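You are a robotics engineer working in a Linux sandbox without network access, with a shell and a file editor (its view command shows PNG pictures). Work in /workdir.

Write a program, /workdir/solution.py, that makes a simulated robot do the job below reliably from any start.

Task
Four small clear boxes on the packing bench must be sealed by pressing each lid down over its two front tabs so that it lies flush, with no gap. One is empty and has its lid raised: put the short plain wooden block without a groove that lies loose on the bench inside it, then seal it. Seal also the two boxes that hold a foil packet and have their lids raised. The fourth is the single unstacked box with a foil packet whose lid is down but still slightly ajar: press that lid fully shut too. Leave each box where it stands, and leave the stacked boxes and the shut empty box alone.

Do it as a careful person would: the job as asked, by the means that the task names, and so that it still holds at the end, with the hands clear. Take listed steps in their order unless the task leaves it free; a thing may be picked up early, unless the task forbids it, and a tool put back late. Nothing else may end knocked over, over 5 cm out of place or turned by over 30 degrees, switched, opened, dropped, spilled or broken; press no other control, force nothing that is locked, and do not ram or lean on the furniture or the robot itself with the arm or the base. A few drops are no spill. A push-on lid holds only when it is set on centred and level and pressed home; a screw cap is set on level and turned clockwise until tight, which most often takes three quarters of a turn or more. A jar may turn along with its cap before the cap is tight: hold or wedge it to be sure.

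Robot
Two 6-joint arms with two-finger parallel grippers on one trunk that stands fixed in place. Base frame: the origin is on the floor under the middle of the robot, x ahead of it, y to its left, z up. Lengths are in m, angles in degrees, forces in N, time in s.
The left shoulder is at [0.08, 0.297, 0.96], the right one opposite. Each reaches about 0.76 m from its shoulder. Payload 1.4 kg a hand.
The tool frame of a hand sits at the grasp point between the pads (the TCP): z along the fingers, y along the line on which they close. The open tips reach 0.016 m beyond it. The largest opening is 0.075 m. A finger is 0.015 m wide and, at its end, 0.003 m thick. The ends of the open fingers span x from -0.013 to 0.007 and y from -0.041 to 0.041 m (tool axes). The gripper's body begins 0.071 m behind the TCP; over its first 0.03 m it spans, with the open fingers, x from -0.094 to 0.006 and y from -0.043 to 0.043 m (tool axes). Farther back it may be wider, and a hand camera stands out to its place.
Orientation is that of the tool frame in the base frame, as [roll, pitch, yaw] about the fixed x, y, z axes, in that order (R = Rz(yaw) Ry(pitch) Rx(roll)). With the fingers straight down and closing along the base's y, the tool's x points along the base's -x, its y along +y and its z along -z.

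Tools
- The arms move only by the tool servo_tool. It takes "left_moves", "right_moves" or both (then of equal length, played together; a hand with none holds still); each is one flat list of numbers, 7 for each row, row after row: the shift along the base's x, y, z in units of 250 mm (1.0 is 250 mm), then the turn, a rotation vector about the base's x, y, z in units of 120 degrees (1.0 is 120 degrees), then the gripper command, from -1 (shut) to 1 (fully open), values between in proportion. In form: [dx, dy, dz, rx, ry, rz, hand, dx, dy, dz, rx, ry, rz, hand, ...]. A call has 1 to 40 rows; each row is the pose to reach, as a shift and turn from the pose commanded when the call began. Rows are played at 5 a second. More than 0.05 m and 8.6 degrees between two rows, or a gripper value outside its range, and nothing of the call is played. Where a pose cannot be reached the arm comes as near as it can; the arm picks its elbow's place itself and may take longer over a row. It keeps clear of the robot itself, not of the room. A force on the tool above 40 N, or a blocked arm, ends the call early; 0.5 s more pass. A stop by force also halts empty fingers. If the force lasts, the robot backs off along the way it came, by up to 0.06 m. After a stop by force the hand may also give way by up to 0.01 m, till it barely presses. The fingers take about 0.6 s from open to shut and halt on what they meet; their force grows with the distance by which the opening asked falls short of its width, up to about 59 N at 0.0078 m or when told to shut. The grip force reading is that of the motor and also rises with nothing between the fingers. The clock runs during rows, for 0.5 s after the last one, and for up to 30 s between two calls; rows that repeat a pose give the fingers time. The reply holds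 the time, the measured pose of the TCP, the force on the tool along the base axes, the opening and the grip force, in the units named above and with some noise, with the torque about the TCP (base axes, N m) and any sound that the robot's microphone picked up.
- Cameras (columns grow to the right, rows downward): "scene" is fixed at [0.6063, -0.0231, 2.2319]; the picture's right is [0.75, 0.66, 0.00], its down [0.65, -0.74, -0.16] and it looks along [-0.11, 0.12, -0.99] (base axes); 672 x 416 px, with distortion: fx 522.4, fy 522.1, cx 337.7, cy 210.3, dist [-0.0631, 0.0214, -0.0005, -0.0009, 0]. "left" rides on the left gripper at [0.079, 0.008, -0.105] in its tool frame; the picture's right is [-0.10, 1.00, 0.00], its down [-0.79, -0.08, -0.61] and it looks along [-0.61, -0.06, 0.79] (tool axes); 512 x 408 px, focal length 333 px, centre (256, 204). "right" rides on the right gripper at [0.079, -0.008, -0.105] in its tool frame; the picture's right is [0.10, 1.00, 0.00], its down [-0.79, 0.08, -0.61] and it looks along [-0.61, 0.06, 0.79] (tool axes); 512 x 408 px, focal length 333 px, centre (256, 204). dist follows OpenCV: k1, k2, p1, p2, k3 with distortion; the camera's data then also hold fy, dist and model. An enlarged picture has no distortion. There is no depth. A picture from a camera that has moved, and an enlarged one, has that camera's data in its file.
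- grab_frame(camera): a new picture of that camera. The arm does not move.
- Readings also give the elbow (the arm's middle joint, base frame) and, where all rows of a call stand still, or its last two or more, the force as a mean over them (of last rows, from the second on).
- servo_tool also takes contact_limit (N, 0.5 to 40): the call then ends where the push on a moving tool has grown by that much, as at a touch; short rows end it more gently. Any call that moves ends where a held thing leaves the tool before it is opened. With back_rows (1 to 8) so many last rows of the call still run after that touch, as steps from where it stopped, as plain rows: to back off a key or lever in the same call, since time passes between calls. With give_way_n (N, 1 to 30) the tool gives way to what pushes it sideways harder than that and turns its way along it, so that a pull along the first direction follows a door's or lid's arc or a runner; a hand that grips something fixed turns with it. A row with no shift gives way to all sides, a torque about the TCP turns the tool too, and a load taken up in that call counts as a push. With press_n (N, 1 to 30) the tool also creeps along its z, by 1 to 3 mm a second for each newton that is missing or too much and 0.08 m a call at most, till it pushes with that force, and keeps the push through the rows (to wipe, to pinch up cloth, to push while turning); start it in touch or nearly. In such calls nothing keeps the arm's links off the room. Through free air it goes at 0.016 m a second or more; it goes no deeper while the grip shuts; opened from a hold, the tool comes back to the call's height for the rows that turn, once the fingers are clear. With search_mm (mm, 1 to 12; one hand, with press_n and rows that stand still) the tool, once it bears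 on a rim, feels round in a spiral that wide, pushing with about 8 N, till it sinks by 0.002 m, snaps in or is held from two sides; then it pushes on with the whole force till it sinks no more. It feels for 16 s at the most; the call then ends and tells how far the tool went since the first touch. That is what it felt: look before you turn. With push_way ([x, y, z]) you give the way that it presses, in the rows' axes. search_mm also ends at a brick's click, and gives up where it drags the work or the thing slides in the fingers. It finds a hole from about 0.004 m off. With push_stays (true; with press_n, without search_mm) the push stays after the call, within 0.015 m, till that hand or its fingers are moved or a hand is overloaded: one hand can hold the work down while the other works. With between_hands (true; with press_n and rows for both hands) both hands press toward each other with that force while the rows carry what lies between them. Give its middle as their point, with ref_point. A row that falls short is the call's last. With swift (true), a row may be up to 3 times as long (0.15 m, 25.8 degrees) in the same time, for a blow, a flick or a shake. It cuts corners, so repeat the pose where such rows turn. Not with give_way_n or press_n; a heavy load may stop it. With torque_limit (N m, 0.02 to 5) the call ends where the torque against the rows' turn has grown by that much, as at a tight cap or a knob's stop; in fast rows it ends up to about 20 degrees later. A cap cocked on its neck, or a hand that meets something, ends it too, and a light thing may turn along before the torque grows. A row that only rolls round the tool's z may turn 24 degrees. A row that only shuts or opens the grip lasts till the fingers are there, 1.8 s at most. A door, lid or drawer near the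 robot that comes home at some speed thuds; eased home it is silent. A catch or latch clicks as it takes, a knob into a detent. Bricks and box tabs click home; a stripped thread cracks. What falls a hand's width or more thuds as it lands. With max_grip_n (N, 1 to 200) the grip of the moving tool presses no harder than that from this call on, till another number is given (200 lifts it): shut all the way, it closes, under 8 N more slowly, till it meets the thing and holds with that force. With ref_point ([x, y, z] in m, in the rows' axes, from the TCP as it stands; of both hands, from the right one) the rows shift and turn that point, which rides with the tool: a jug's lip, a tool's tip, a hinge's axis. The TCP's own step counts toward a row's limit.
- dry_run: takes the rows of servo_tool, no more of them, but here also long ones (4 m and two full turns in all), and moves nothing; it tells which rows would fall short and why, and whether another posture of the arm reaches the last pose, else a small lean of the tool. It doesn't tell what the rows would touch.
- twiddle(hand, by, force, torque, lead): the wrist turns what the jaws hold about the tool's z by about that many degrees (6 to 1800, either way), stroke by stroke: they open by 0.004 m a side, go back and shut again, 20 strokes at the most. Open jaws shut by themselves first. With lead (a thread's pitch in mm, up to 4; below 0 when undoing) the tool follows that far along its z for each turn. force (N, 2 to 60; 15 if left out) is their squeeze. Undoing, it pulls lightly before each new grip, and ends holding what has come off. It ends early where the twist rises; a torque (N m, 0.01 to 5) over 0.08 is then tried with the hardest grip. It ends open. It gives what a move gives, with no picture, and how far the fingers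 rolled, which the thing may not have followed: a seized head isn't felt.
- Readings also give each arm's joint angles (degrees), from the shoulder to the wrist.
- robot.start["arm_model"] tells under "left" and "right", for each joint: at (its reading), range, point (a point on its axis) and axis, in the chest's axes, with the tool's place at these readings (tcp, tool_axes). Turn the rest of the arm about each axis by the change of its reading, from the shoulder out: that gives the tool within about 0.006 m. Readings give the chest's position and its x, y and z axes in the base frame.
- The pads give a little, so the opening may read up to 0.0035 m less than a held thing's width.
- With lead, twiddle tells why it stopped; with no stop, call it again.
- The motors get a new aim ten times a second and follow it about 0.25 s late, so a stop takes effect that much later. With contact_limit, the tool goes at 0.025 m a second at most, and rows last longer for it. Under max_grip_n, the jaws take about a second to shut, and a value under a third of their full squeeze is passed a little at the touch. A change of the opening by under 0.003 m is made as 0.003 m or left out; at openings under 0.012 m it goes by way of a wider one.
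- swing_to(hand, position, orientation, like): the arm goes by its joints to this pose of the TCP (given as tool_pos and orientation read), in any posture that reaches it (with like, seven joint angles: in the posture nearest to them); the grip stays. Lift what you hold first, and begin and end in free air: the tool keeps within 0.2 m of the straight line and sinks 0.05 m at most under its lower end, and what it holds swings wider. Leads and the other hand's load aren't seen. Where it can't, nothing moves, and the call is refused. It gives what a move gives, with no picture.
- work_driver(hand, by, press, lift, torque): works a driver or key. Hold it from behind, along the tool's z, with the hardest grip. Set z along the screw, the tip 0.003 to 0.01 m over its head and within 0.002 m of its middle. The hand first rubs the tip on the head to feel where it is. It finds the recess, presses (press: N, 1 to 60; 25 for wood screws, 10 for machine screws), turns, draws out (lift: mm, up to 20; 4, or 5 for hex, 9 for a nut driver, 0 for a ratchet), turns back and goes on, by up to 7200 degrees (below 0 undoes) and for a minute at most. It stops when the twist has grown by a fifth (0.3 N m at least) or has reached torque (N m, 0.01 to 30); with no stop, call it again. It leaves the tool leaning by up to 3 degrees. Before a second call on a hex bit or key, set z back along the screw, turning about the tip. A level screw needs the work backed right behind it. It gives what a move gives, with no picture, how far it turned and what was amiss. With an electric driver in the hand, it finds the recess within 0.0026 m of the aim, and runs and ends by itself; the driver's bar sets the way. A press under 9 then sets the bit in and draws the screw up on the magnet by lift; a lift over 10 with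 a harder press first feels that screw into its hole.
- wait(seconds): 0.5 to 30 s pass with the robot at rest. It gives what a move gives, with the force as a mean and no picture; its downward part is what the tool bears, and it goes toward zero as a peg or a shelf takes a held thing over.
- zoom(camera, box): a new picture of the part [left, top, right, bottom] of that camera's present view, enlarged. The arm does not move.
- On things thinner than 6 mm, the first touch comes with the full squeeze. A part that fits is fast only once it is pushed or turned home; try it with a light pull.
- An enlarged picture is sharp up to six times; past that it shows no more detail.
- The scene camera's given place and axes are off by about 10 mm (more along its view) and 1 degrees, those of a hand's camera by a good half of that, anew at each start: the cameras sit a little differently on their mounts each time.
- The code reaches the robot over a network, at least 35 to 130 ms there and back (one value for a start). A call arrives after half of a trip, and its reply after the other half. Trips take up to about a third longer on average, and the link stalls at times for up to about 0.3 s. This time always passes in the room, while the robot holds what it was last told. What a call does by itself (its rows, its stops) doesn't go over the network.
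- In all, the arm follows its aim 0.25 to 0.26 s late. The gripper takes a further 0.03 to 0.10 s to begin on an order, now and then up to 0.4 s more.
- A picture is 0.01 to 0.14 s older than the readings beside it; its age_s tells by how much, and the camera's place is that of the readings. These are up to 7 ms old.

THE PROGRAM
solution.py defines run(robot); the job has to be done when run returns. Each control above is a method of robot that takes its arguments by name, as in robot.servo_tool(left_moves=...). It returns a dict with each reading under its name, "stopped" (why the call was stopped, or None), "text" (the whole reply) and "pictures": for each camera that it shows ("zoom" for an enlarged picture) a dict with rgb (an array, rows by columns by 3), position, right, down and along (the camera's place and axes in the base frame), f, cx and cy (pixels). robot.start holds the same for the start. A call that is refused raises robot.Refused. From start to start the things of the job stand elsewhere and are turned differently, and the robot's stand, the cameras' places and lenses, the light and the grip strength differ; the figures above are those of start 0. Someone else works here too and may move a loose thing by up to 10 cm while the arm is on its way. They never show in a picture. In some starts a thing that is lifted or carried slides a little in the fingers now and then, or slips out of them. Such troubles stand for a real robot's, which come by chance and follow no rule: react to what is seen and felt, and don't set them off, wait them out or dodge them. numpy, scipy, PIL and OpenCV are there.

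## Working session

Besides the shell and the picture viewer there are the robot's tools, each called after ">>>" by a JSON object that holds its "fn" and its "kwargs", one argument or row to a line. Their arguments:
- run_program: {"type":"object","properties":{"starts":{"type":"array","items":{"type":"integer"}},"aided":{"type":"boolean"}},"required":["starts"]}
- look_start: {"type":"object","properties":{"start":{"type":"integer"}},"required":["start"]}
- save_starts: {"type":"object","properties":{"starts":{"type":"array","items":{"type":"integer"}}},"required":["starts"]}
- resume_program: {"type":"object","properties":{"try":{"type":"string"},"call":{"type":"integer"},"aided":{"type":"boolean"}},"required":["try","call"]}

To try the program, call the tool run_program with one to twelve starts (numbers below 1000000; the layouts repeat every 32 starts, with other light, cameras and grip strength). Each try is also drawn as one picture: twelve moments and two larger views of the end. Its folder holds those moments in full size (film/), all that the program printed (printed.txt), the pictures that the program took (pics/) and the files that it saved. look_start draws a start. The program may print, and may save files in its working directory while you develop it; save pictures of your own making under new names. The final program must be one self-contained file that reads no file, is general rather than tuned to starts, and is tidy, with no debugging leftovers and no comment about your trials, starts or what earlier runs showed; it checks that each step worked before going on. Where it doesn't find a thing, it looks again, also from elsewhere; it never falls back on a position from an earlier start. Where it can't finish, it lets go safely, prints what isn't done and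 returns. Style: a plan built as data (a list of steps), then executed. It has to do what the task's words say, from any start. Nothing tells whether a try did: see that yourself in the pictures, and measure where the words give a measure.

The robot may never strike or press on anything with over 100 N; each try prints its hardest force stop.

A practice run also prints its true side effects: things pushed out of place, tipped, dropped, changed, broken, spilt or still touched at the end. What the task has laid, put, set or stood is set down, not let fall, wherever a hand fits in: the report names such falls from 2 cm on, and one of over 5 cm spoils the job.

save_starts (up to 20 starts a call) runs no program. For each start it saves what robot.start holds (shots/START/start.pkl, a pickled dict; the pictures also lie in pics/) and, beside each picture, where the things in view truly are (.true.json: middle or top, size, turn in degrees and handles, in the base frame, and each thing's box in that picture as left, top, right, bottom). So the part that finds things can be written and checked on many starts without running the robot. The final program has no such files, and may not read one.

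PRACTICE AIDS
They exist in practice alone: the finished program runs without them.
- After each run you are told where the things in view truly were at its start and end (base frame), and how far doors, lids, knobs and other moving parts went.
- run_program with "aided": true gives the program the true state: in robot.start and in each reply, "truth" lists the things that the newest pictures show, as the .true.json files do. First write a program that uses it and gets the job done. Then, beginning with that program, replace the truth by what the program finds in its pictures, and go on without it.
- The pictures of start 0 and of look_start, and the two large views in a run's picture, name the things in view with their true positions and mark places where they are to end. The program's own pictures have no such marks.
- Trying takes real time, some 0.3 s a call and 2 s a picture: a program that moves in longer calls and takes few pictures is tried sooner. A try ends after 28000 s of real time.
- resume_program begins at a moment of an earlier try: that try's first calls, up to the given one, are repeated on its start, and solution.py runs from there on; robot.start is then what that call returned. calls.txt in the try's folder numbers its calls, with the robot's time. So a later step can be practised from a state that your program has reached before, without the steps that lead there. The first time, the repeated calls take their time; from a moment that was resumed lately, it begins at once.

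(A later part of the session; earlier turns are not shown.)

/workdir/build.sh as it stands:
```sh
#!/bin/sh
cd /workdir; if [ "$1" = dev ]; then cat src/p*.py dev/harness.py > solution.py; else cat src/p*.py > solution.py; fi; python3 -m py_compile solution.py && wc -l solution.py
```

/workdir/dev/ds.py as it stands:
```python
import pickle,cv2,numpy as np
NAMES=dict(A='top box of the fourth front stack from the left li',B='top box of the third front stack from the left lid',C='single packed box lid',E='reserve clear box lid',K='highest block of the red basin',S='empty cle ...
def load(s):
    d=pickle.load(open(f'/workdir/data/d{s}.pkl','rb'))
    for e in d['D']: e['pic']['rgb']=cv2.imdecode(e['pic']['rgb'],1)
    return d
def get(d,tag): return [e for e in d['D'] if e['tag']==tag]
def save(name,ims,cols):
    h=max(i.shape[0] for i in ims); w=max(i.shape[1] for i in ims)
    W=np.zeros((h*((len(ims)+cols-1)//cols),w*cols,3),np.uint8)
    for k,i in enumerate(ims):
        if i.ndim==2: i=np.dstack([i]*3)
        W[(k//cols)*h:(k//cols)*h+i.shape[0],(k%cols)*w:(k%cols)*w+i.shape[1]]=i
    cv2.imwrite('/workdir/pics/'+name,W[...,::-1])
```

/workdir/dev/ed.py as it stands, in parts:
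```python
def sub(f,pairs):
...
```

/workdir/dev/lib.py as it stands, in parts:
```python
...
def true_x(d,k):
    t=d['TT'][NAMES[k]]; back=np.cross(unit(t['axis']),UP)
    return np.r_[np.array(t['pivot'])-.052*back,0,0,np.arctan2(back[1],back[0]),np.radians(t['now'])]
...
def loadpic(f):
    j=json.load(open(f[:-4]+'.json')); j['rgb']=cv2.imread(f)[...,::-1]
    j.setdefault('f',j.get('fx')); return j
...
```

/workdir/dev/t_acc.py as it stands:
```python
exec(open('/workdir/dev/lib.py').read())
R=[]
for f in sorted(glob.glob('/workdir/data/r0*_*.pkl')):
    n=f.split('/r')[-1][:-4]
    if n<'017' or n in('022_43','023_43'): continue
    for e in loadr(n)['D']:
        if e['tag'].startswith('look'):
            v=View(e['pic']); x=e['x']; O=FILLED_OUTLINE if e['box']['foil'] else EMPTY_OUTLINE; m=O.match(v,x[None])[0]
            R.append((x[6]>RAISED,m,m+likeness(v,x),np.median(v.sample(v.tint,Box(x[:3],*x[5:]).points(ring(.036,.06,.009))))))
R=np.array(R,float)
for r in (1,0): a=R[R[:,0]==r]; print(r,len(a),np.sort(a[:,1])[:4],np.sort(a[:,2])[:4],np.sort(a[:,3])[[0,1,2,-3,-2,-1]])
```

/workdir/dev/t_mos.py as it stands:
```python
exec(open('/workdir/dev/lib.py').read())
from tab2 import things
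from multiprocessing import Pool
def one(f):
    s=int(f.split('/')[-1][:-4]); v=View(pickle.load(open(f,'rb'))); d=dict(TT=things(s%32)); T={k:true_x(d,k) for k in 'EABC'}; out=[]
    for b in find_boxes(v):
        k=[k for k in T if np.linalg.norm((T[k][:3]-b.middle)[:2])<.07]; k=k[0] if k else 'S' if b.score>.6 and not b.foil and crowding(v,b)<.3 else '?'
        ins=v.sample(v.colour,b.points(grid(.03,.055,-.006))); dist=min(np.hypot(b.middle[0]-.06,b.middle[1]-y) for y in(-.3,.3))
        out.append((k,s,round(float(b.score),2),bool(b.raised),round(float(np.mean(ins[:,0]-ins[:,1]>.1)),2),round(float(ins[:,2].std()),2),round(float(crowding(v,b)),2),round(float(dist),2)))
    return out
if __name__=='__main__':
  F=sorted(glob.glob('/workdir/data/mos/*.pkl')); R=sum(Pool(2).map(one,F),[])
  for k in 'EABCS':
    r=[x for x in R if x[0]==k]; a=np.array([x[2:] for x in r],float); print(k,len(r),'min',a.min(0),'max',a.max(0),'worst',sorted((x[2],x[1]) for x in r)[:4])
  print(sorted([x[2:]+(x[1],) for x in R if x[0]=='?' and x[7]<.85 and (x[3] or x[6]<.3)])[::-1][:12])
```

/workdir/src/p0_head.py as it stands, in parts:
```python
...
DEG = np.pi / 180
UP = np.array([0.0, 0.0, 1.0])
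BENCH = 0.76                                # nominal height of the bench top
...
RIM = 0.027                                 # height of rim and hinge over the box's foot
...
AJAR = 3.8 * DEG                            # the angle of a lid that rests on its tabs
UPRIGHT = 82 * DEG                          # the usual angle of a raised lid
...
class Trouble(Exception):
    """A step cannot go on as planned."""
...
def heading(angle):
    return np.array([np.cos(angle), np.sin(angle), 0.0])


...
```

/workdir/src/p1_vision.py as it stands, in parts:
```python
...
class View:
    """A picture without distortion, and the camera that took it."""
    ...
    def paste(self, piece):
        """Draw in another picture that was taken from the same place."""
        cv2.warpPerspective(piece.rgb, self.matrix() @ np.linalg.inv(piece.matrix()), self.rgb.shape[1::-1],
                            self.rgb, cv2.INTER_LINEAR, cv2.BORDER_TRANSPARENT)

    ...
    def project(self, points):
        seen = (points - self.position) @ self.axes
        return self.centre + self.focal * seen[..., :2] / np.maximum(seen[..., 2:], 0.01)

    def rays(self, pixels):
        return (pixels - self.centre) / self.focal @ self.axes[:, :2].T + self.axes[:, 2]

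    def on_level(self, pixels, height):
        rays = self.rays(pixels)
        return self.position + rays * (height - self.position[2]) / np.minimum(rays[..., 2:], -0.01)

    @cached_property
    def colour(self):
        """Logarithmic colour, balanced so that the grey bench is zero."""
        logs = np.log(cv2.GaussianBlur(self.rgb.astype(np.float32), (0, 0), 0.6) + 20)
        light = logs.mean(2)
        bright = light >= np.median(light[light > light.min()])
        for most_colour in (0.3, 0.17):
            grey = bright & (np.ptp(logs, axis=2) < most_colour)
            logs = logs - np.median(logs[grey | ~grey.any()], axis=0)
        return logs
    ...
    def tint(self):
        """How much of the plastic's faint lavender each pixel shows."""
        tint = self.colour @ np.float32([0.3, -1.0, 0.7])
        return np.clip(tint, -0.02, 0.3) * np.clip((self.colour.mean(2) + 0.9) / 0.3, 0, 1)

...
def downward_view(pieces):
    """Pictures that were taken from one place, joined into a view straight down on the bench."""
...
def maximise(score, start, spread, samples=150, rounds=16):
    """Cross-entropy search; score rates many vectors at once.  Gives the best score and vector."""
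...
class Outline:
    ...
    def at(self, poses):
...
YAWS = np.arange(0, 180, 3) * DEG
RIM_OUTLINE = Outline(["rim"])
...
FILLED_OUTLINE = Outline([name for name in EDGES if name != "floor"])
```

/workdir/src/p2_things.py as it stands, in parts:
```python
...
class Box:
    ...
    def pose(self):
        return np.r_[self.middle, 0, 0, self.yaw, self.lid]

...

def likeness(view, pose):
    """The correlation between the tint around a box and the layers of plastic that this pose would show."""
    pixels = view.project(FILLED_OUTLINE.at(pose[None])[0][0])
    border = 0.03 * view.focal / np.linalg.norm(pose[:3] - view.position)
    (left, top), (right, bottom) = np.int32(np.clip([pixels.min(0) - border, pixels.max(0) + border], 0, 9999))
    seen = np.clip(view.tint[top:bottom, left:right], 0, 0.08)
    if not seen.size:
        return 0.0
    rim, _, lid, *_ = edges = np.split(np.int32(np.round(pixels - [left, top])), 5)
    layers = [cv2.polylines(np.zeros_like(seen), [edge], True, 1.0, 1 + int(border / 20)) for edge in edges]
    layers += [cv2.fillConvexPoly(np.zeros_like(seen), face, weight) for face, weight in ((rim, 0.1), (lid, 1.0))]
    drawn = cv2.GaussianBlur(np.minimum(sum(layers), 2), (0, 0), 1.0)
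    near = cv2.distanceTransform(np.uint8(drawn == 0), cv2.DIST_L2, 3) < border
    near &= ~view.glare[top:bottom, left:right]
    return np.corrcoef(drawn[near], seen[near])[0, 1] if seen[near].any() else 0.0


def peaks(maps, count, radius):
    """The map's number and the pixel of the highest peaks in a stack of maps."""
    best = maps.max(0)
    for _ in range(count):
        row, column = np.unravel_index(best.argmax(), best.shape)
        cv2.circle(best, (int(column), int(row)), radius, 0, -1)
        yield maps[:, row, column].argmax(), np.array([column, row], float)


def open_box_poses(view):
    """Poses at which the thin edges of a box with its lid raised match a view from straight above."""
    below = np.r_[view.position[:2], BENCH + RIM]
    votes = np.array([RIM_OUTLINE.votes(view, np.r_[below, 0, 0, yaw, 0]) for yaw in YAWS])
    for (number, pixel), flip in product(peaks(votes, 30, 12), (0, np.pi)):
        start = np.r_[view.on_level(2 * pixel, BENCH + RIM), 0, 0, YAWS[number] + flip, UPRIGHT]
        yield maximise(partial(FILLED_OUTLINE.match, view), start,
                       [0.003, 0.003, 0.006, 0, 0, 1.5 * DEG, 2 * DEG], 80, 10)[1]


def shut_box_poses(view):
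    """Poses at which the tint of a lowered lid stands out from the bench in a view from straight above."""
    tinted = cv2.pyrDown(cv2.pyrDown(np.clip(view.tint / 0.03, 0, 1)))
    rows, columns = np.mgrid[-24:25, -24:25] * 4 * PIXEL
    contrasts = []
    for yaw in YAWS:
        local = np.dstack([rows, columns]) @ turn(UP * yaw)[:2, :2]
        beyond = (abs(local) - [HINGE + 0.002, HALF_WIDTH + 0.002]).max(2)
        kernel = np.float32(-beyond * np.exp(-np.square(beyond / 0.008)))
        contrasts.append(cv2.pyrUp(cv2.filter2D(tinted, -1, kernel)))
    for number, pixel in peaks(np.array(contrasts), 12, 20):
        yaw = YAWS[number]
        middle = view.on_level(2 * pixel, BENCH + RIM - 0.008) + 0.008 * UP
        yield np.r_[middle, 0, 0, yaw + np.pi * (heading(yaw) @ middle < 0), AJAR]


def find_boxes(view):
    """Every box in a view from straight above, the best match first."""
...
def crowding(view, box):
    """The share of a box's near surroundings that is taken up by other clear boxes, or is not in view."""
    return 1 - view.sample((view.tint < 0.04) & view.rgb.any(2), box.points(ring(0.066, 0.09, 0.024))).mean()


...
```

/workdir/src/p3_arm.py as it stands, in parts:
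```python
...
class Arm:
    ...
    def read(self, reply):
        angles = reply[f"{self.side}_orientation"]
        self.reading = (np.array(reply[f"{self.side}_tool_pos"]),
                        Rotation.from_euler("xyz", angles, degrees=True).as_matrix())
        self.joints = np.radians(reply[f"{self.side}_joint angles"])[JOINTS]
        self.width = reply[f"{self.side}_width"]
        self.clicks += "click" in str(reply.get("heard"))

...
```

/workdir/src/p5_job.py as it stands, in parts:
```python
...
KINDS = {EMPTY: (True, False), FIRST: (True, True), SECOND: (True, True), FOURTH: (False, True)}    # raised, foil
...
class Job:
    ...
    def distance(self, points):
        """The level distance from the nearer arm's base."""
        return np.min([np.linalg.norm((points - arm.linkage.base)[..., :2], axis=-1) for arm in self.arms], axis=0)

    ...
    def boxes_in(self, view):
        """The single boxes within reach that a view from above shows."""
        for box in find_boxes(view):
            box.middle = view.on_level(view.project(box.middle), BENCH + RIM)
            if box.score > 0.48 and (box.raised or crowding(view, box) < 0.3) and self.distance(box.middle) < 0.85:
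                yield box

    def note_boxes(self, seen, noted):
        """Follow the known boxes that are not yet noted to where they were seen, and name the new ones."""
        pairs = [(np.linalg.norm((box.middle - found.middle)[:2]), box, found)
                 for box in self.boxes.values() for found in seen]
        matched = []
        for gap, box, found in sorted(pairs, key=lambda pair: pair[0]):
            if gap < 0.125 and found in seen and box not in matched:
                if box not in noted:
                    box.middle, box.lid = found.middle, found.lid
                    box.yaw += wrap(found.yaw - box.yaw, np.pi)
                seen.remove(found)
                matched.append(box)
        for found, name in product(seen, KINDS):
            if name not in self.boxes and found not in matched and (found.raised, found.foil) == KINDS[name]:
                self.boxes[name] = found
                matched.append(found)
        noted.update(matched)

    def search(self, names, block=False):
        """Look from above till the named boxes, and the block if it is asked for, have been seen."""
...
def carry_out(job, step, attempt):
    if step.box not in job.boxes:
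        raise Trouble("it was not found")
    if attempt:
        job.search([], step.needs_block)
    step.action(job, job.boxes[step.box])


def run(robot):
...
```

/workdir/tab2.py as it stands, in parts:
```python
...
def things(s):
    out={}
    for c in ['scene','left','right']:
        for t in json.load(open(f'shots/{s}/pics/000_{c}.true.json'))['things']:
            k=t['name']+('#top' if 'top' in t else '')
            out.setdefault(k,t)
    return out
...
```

```bash
cd /workdir && cat > /tmp/e.py <<'E'
exec(open('dev/ed.py').read())
sub('src/p1_vision.py',[(('    @cached_property\n    def glare','    @cached_property\n    def lines'),'')])
sub('src/p2_things.py',[(('def likeness','def peaks'),'''def likeness(view, pose):
    """The correlation between the tint around a box and the layers of plastic that this pose would show.

    Shining foil drowns the tint of any plastic over it, so what outshines the bench is left out.
    """
    pixels = view.project(FILLED_OUTLINE.at(pose[None])[0][0])
    border = 0.03 * view.focal / np.linalg.norm(pose[:3] - view.position)
    (left, top), (right, bottom) = np.int32(np.clip([pixels.min(0) - border, pixels.max(0) + border], 0, 9999))
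    window = np.s_[top:bottom, left:right]
    seen, red = np.clip(view.tint[window], 0, 0.08), view.rgb[window][..., 0]
    if not seen.size:
        return 0.0
    rim, _, lid, *_ = edges = np.split(np.int32(np.round(pixels - [left, top])), 5)
    lines = sum(cv2.polylines(np.zeros_like(seen), [edge], True, 1.0, 1 + int(border / 20)) for edge in edges)
    mouth, cover = (cv2.fillConvexPoly(np.zeros_like(seen), face, 1.0) for face in (rim, lid))
    drawn = cv2.GaussianBlur(np.minimum(lines + 0.1 * mouth + cover, 2), (0, 0), 1.0)
    near = cv2.distanceTransform(np.uint8(drawn == 0), cv2.DIST_L2, 3) < border
    near &= mouth * red < min(1.1 * np.percentile(red[mouth == 0], 75), 250)
    return np.corrcoef(drawn[near], seen[near])[0, 1] if seen[near].any() else 0.0


'''),
(('def open_box_poses','def shut_box_poses'),'''def facing_robot(middle, yaw, lid):
    """The pose of a box that is known only up to a half turn: its tabs are on the worker's side."""
    return np.r_[middle, 0, 0, yaw + np.pi * (heading(yaw) @ middle < 0), lid]


def open_box_poses(view):
    """Poses at which the thin edges of a box with its lid raised match a view from straight above."""
    below = np.r_[view.position[:2], BENCH + RIM]
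    votes = np.array([RIM_OUTLINE.votes(view, np.r_[below, 0, 0, yaw, 0]) for yaw in YAWS])
    for number, pixel in peaks(votes, 40, 12):
        start = facing_robot(view.on_level(2 * pixel, BENCH + RIM), YAWS[number], UPRIGHT)
        yield maximise(partial(FILLED_OUTLINE.match, view), start,
                       [0.003, 0.003, 0.006, 0, 0, 1.5 * DEG, 2 * DEG], 80, 10)[1]


'''),
('''        yaw = YAWS[number]
        middle = view.on_level(2 * pixel, BENCH + RIM - 0.008) + 0.008 * UP
        yield np.r_[middle, 0, 0, yaw + np.pi * (heading(yaw) @ middle < 0), AJAR]
''','''        yield facing_robot(view.on_level(2 * pixel, BENCH + RIM - 0.008) + 0.008 * UP, YAWS[number], AJAR)
''')])
sub('src/p5_job.py',[
('''            if box.score > 0.48 and (box.raised or crowding(view, box) < 0.3) and self.distance(box.middle) < 0.85:
''','''            single = crowding(view, box) < (0.45 if box.raised else 0.3)
            if box.score > 0.48 and single and self.distance(box.middle) < 0.85:
'''),
('''        """Follow the known boxes that are not yet noted to where they were seen, and name the new ones."""
''','''        """Follow the known boxes that are not yet noted to where they were seen, and name the new ones.

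        Every single box with a packet is to be sealed, so its lid's state only decides on the order.
        """
'''),
('''        for found, name in product(seen, KINDS):
            if name not in self.boxes and found not in matched and (found.raised, found.foil) == KINDS[name]:
''','''        for lenient, found, (name, (raised, foil)) in product((False, True), seen, KINDS.items()):
            suits = found.foil == foil and (found.raised == raised or (foil and lenient))
            if suits and name not in self.boxes and found not in matched:
'''),
('''    if step.box not in job.boxes:
        raise Trouble("it was not found")
    if attempt:
        job.search([], step.needs_block)
''','''    if attempt:
        job.search([], step.needs_block)
    if step.box not in job.boxes:
        raise Trouble("it was not found")
''')])
E
python /tmp/e.py && sed -i 's/and (x\[3\] or x\[6\]<.3)/and x[6]<(.5 if x[3] else .4)/' dev/t_mos.py && (python dev/t_mos.py 2>&1 | grep -v Warn; python dev/t_acc.py 2>&1 | tail -20)
```

```text
E 46 min [0.82 1.   0.   0.03 0.   0.27] max [0.95 1.   0.   0.11 0.12 0.67] worst [(0.82, 67), (0.85, 43), (0.85, 320020), (0.86, 160006)]
A 46 min [0.69 1.   0.51 0.32 0.   0.26] max [0.93 1.   0.94 0.69 0.21 0.59] worst [(0.69, 78), (0.75, 500011), (0.75, 500064), (0.77, 32)]
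B 46 min [0.8  1.   0.48 0.32 0.   0.31] max [0.94 1.   0.63 0.68 0.12 0.55] worst [(0.8, 64015), (0.8, 500011), (0.81, 32), (0.83, 500035)]
C 46 min [0.67 0.   0.41 0.11 0.   0.68] max [0.92 0.   1.   0.27 0.17 0.8 ] worst [(0.67, 128029), (0.72, 32), (0.73, 78), (0.75, 56)]
S 41 min [0.77 0.   0.   0.03 0.   0.34] max [0.96 0.   0.   0.07 0.24 0.56] worst [(0.77, 500064), (0.78, 32), (0.81, 128029), (0.81, 500011)]
[(0.87, False, 0.0, 0.11, 0.3, 0.42, 40), (0.58, False, 0.04, 0.17, 0.33, 0.46, 67), (0.57, False, 0.0, 0.11, 0.31, 0.22, 50), (0.49, False, 0.04, 0.19, 0.24, 0.38, 160006), (0.48, False, 0.06, 0.18, 0.25, 0.48, 55), (0.46, False, 0.04, 0.18, 0.27, 0.47, 3), (0.46, False, 0.0, 0.08, 0.38, 0.43, 128029), (0.45, False, 0.04, 0.23, 0.19, 0.38, 12), (0.45, False, 0.04, 0.19, 0.25, 0.39, 48), (0.44, False, 0.05, 0.2, 0.24, 0.39, 86), (0.43, True, 0.16, 0.34, 0.25, 0.67, 320020), (0.42, False, 0.04, 0.2, 0.29, 0.29, 500007)]
1 144 [0.149 0.27  0.272 0.306] [0.541 0.727 0.763 0.799] [-0.014 -0.013 -0.012  0.007  0.007  0.007]
0 125 [0.188 0.239 0.249 0.25 ] [0.34  1.012 1.082 1.093] [-0.014  0.032  0.038  0.079  0.081  0.085]
```

```bash
cd /workdir && ls runs/030_start500064/pics/*.png | xargs -n1 basename | tr '\n' ' ' | cut -c1-1500; cat > /tmp/d2.py <<'E'
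exec(open('/workdir/dev/lib.py').read())
from tab2 import things
import sys
run=sys.argv[1]; s=int(run.split('start')[1]); d=dict(TT=things(s%32)); T={k:true_x(d,k) for k in 'EABC'}
F=sorted(glob.glob(f'/workdir/runs/{run}/pics/*.png')); ims=[]
for f,g in zip(F,F[1:]):
    if ('left' in f or 'right' in f) and 'zoom' in g and '000_' not in f:
        v=View(loadpic(f)); v.paste(View(loadpic(g))); m=downward_view([v]); im=m.rgb.copy()
        out=[]
        for b in find_boxes(m):
            b.middle=m.on_level(m.project(b.middle),BENCH+RIM)
            k=[k for k in T if np.linalg.norm((T[k][:3]-b.middle)[:2])<.07]
            if b.score>.4 or k: out.append((k[0] if k else '?',round(float(b.score),2),int(b.raised),int(b.foil),round(float(crowding(m,b)),2)))
        print(f[-14:],out); ims.append(cv2.resize(v.rgb,(384,306)))
        if len(ims)==12: break
cv2.imwrite('/tmp/h.png',np.vstack([np.hstack(ims[i:i+4]) for i in (0,4,8)])[...,::-1])
E
python /tmp/d2.py 030_start500064 2>&1 | grep -v -i 'warn\|c /='
```

```text
000_left.png 000_right.png 000_scene.png 004_zoom.png 005_zoom.png 006_zoom.png 007_zoom.png 008_zoom.png 009_zoom.png 010_zoom.png 011_zoom.png 012_zoom.png 013_zoom.png 014_zoom.png 015_zoom.png 016_zoom.png 018_zoom.png 019_zoom.png 020_zoom.png 021_zoom.png 022_zoom.png 023_zoom.png 024_zoom.png 025_zoom.png 026_zoom.png 027_zoom.png 030_left.png 031_zoom.png 034_left.png 035_zoom.png 038_left.png 039_zoom.png 042_left.png 043_zoom.png 046_left.png 047_zoom.png 050_left.png 051_zoom.png 055_right.png 056_zoom.png 059_right.png 060_zoom.png 063_right.png 064_zoom.png 067_right.png 068_zoom.png 071_right.png 072_zoom.png 075_right.png 076_zoom.png 079_right.png 080_zoom.png 083_right.png 085_right.png 091_right.png 094_right.png 098_right.png 100_right.png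 110_right.png 111_zoom.png 115_left.png 116_zoom.png 120_left.png 129_right.png 130_zoom.png 134_right.png 145_left.png 146_zoom.png 149_left.png 156_left.png 157_zoom.png 161_left.png 170_left.png 171_zoom.png 174_left.png 181_left.png 182_zoom.png 185_left.png 
s/030_left.png [('?', 0.76, 0, 0, 0.02), ('C', 0.46, 0, 1, 0.22), ('?', 0.43, 1, 0, 0.25), ('C', 0.21, 1, 0, 0.39)]
s/034_left.png [('A', 0.67, 1, 1, 0.33), ('?', 0.51, 1, 0, 0.3), ('E', 0.5, 1, 0, 0.2), ('B', 0.26, 1, 1, 0.01), ('E', 0.2, 1, 0, 0.12)]
s/038_left.png [('?', 0.42, 0, 0, 0.23), ('B', 0.07, 0, 1, 0.0)]
s/042_left.png [('E', 0.82, 1, 0, 0.2), ('B', 0.73, 1, 1, 0.66)]
s/046_left.png [('?', 0.54, 0, 1, 0.53), ('C', 0.45, 0, 1, 0.01)]
s/050_left.png [('?', 0.59, 1, 0, 0.35), ('?', 0.41, 0, 0, 0.53)]
/055_right.png []
/059_right.png [('E', 0.3, 1, 0, 0.12), ('B', 0.25, 0, 1, 0.44), ('E', 0.08, 1, 0, 0.2)]
/063_right.png [('?', 0.55, 0, 0, 0.31), ('B', 0.46, 1, 0, 0.16)]
/067_right.png [('E', 0.54, 1, 0, 0.2)]
/071_right.png [('?', 0.46, 0, 0, 0.36), ('?', 0.45, 0, 0, 0.0), ('?', 0.42, 0, 0, 0.35)]
/075_right.png [('?', 0.62, 0, 0, 0.51), ('?', 0.59, 0, 0, 0.44), ('?', 0.43, 0, 0, 0.58)]
```

```bash
cd /workdir && ./build.sh && python -c "import solution" && wc -l solution.py && cat dev/sum.sh
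```

```text
1403 solution.py
1403 solution.py
#!/bin/sh
# summary of run $1
cd /workdir; for d in runs/$1_start*; do s=${d##*start}; cp $d/data.pkl data/r$1_$s.pkl; echo "== $s"; grep "TEXT\|MOVED [A-E]\|STOP s\|could not\|NOT DONE\|refit None" $d/log.txt | cut -c1-170; grep "MOVED K" $d/log.txt | awk '{printf "%s:%s ",$1,$NF}'; echo; grep " fit " $d/log.txt | awk '{printf "%s %s(%s) ",$3,$6,$5}'; echo;  grep LID $d/log.txt | awk '{printf "%s:%s ",$3,$NF}'; echo "pushes $(grep -c push $d/log.txt)"; done
```

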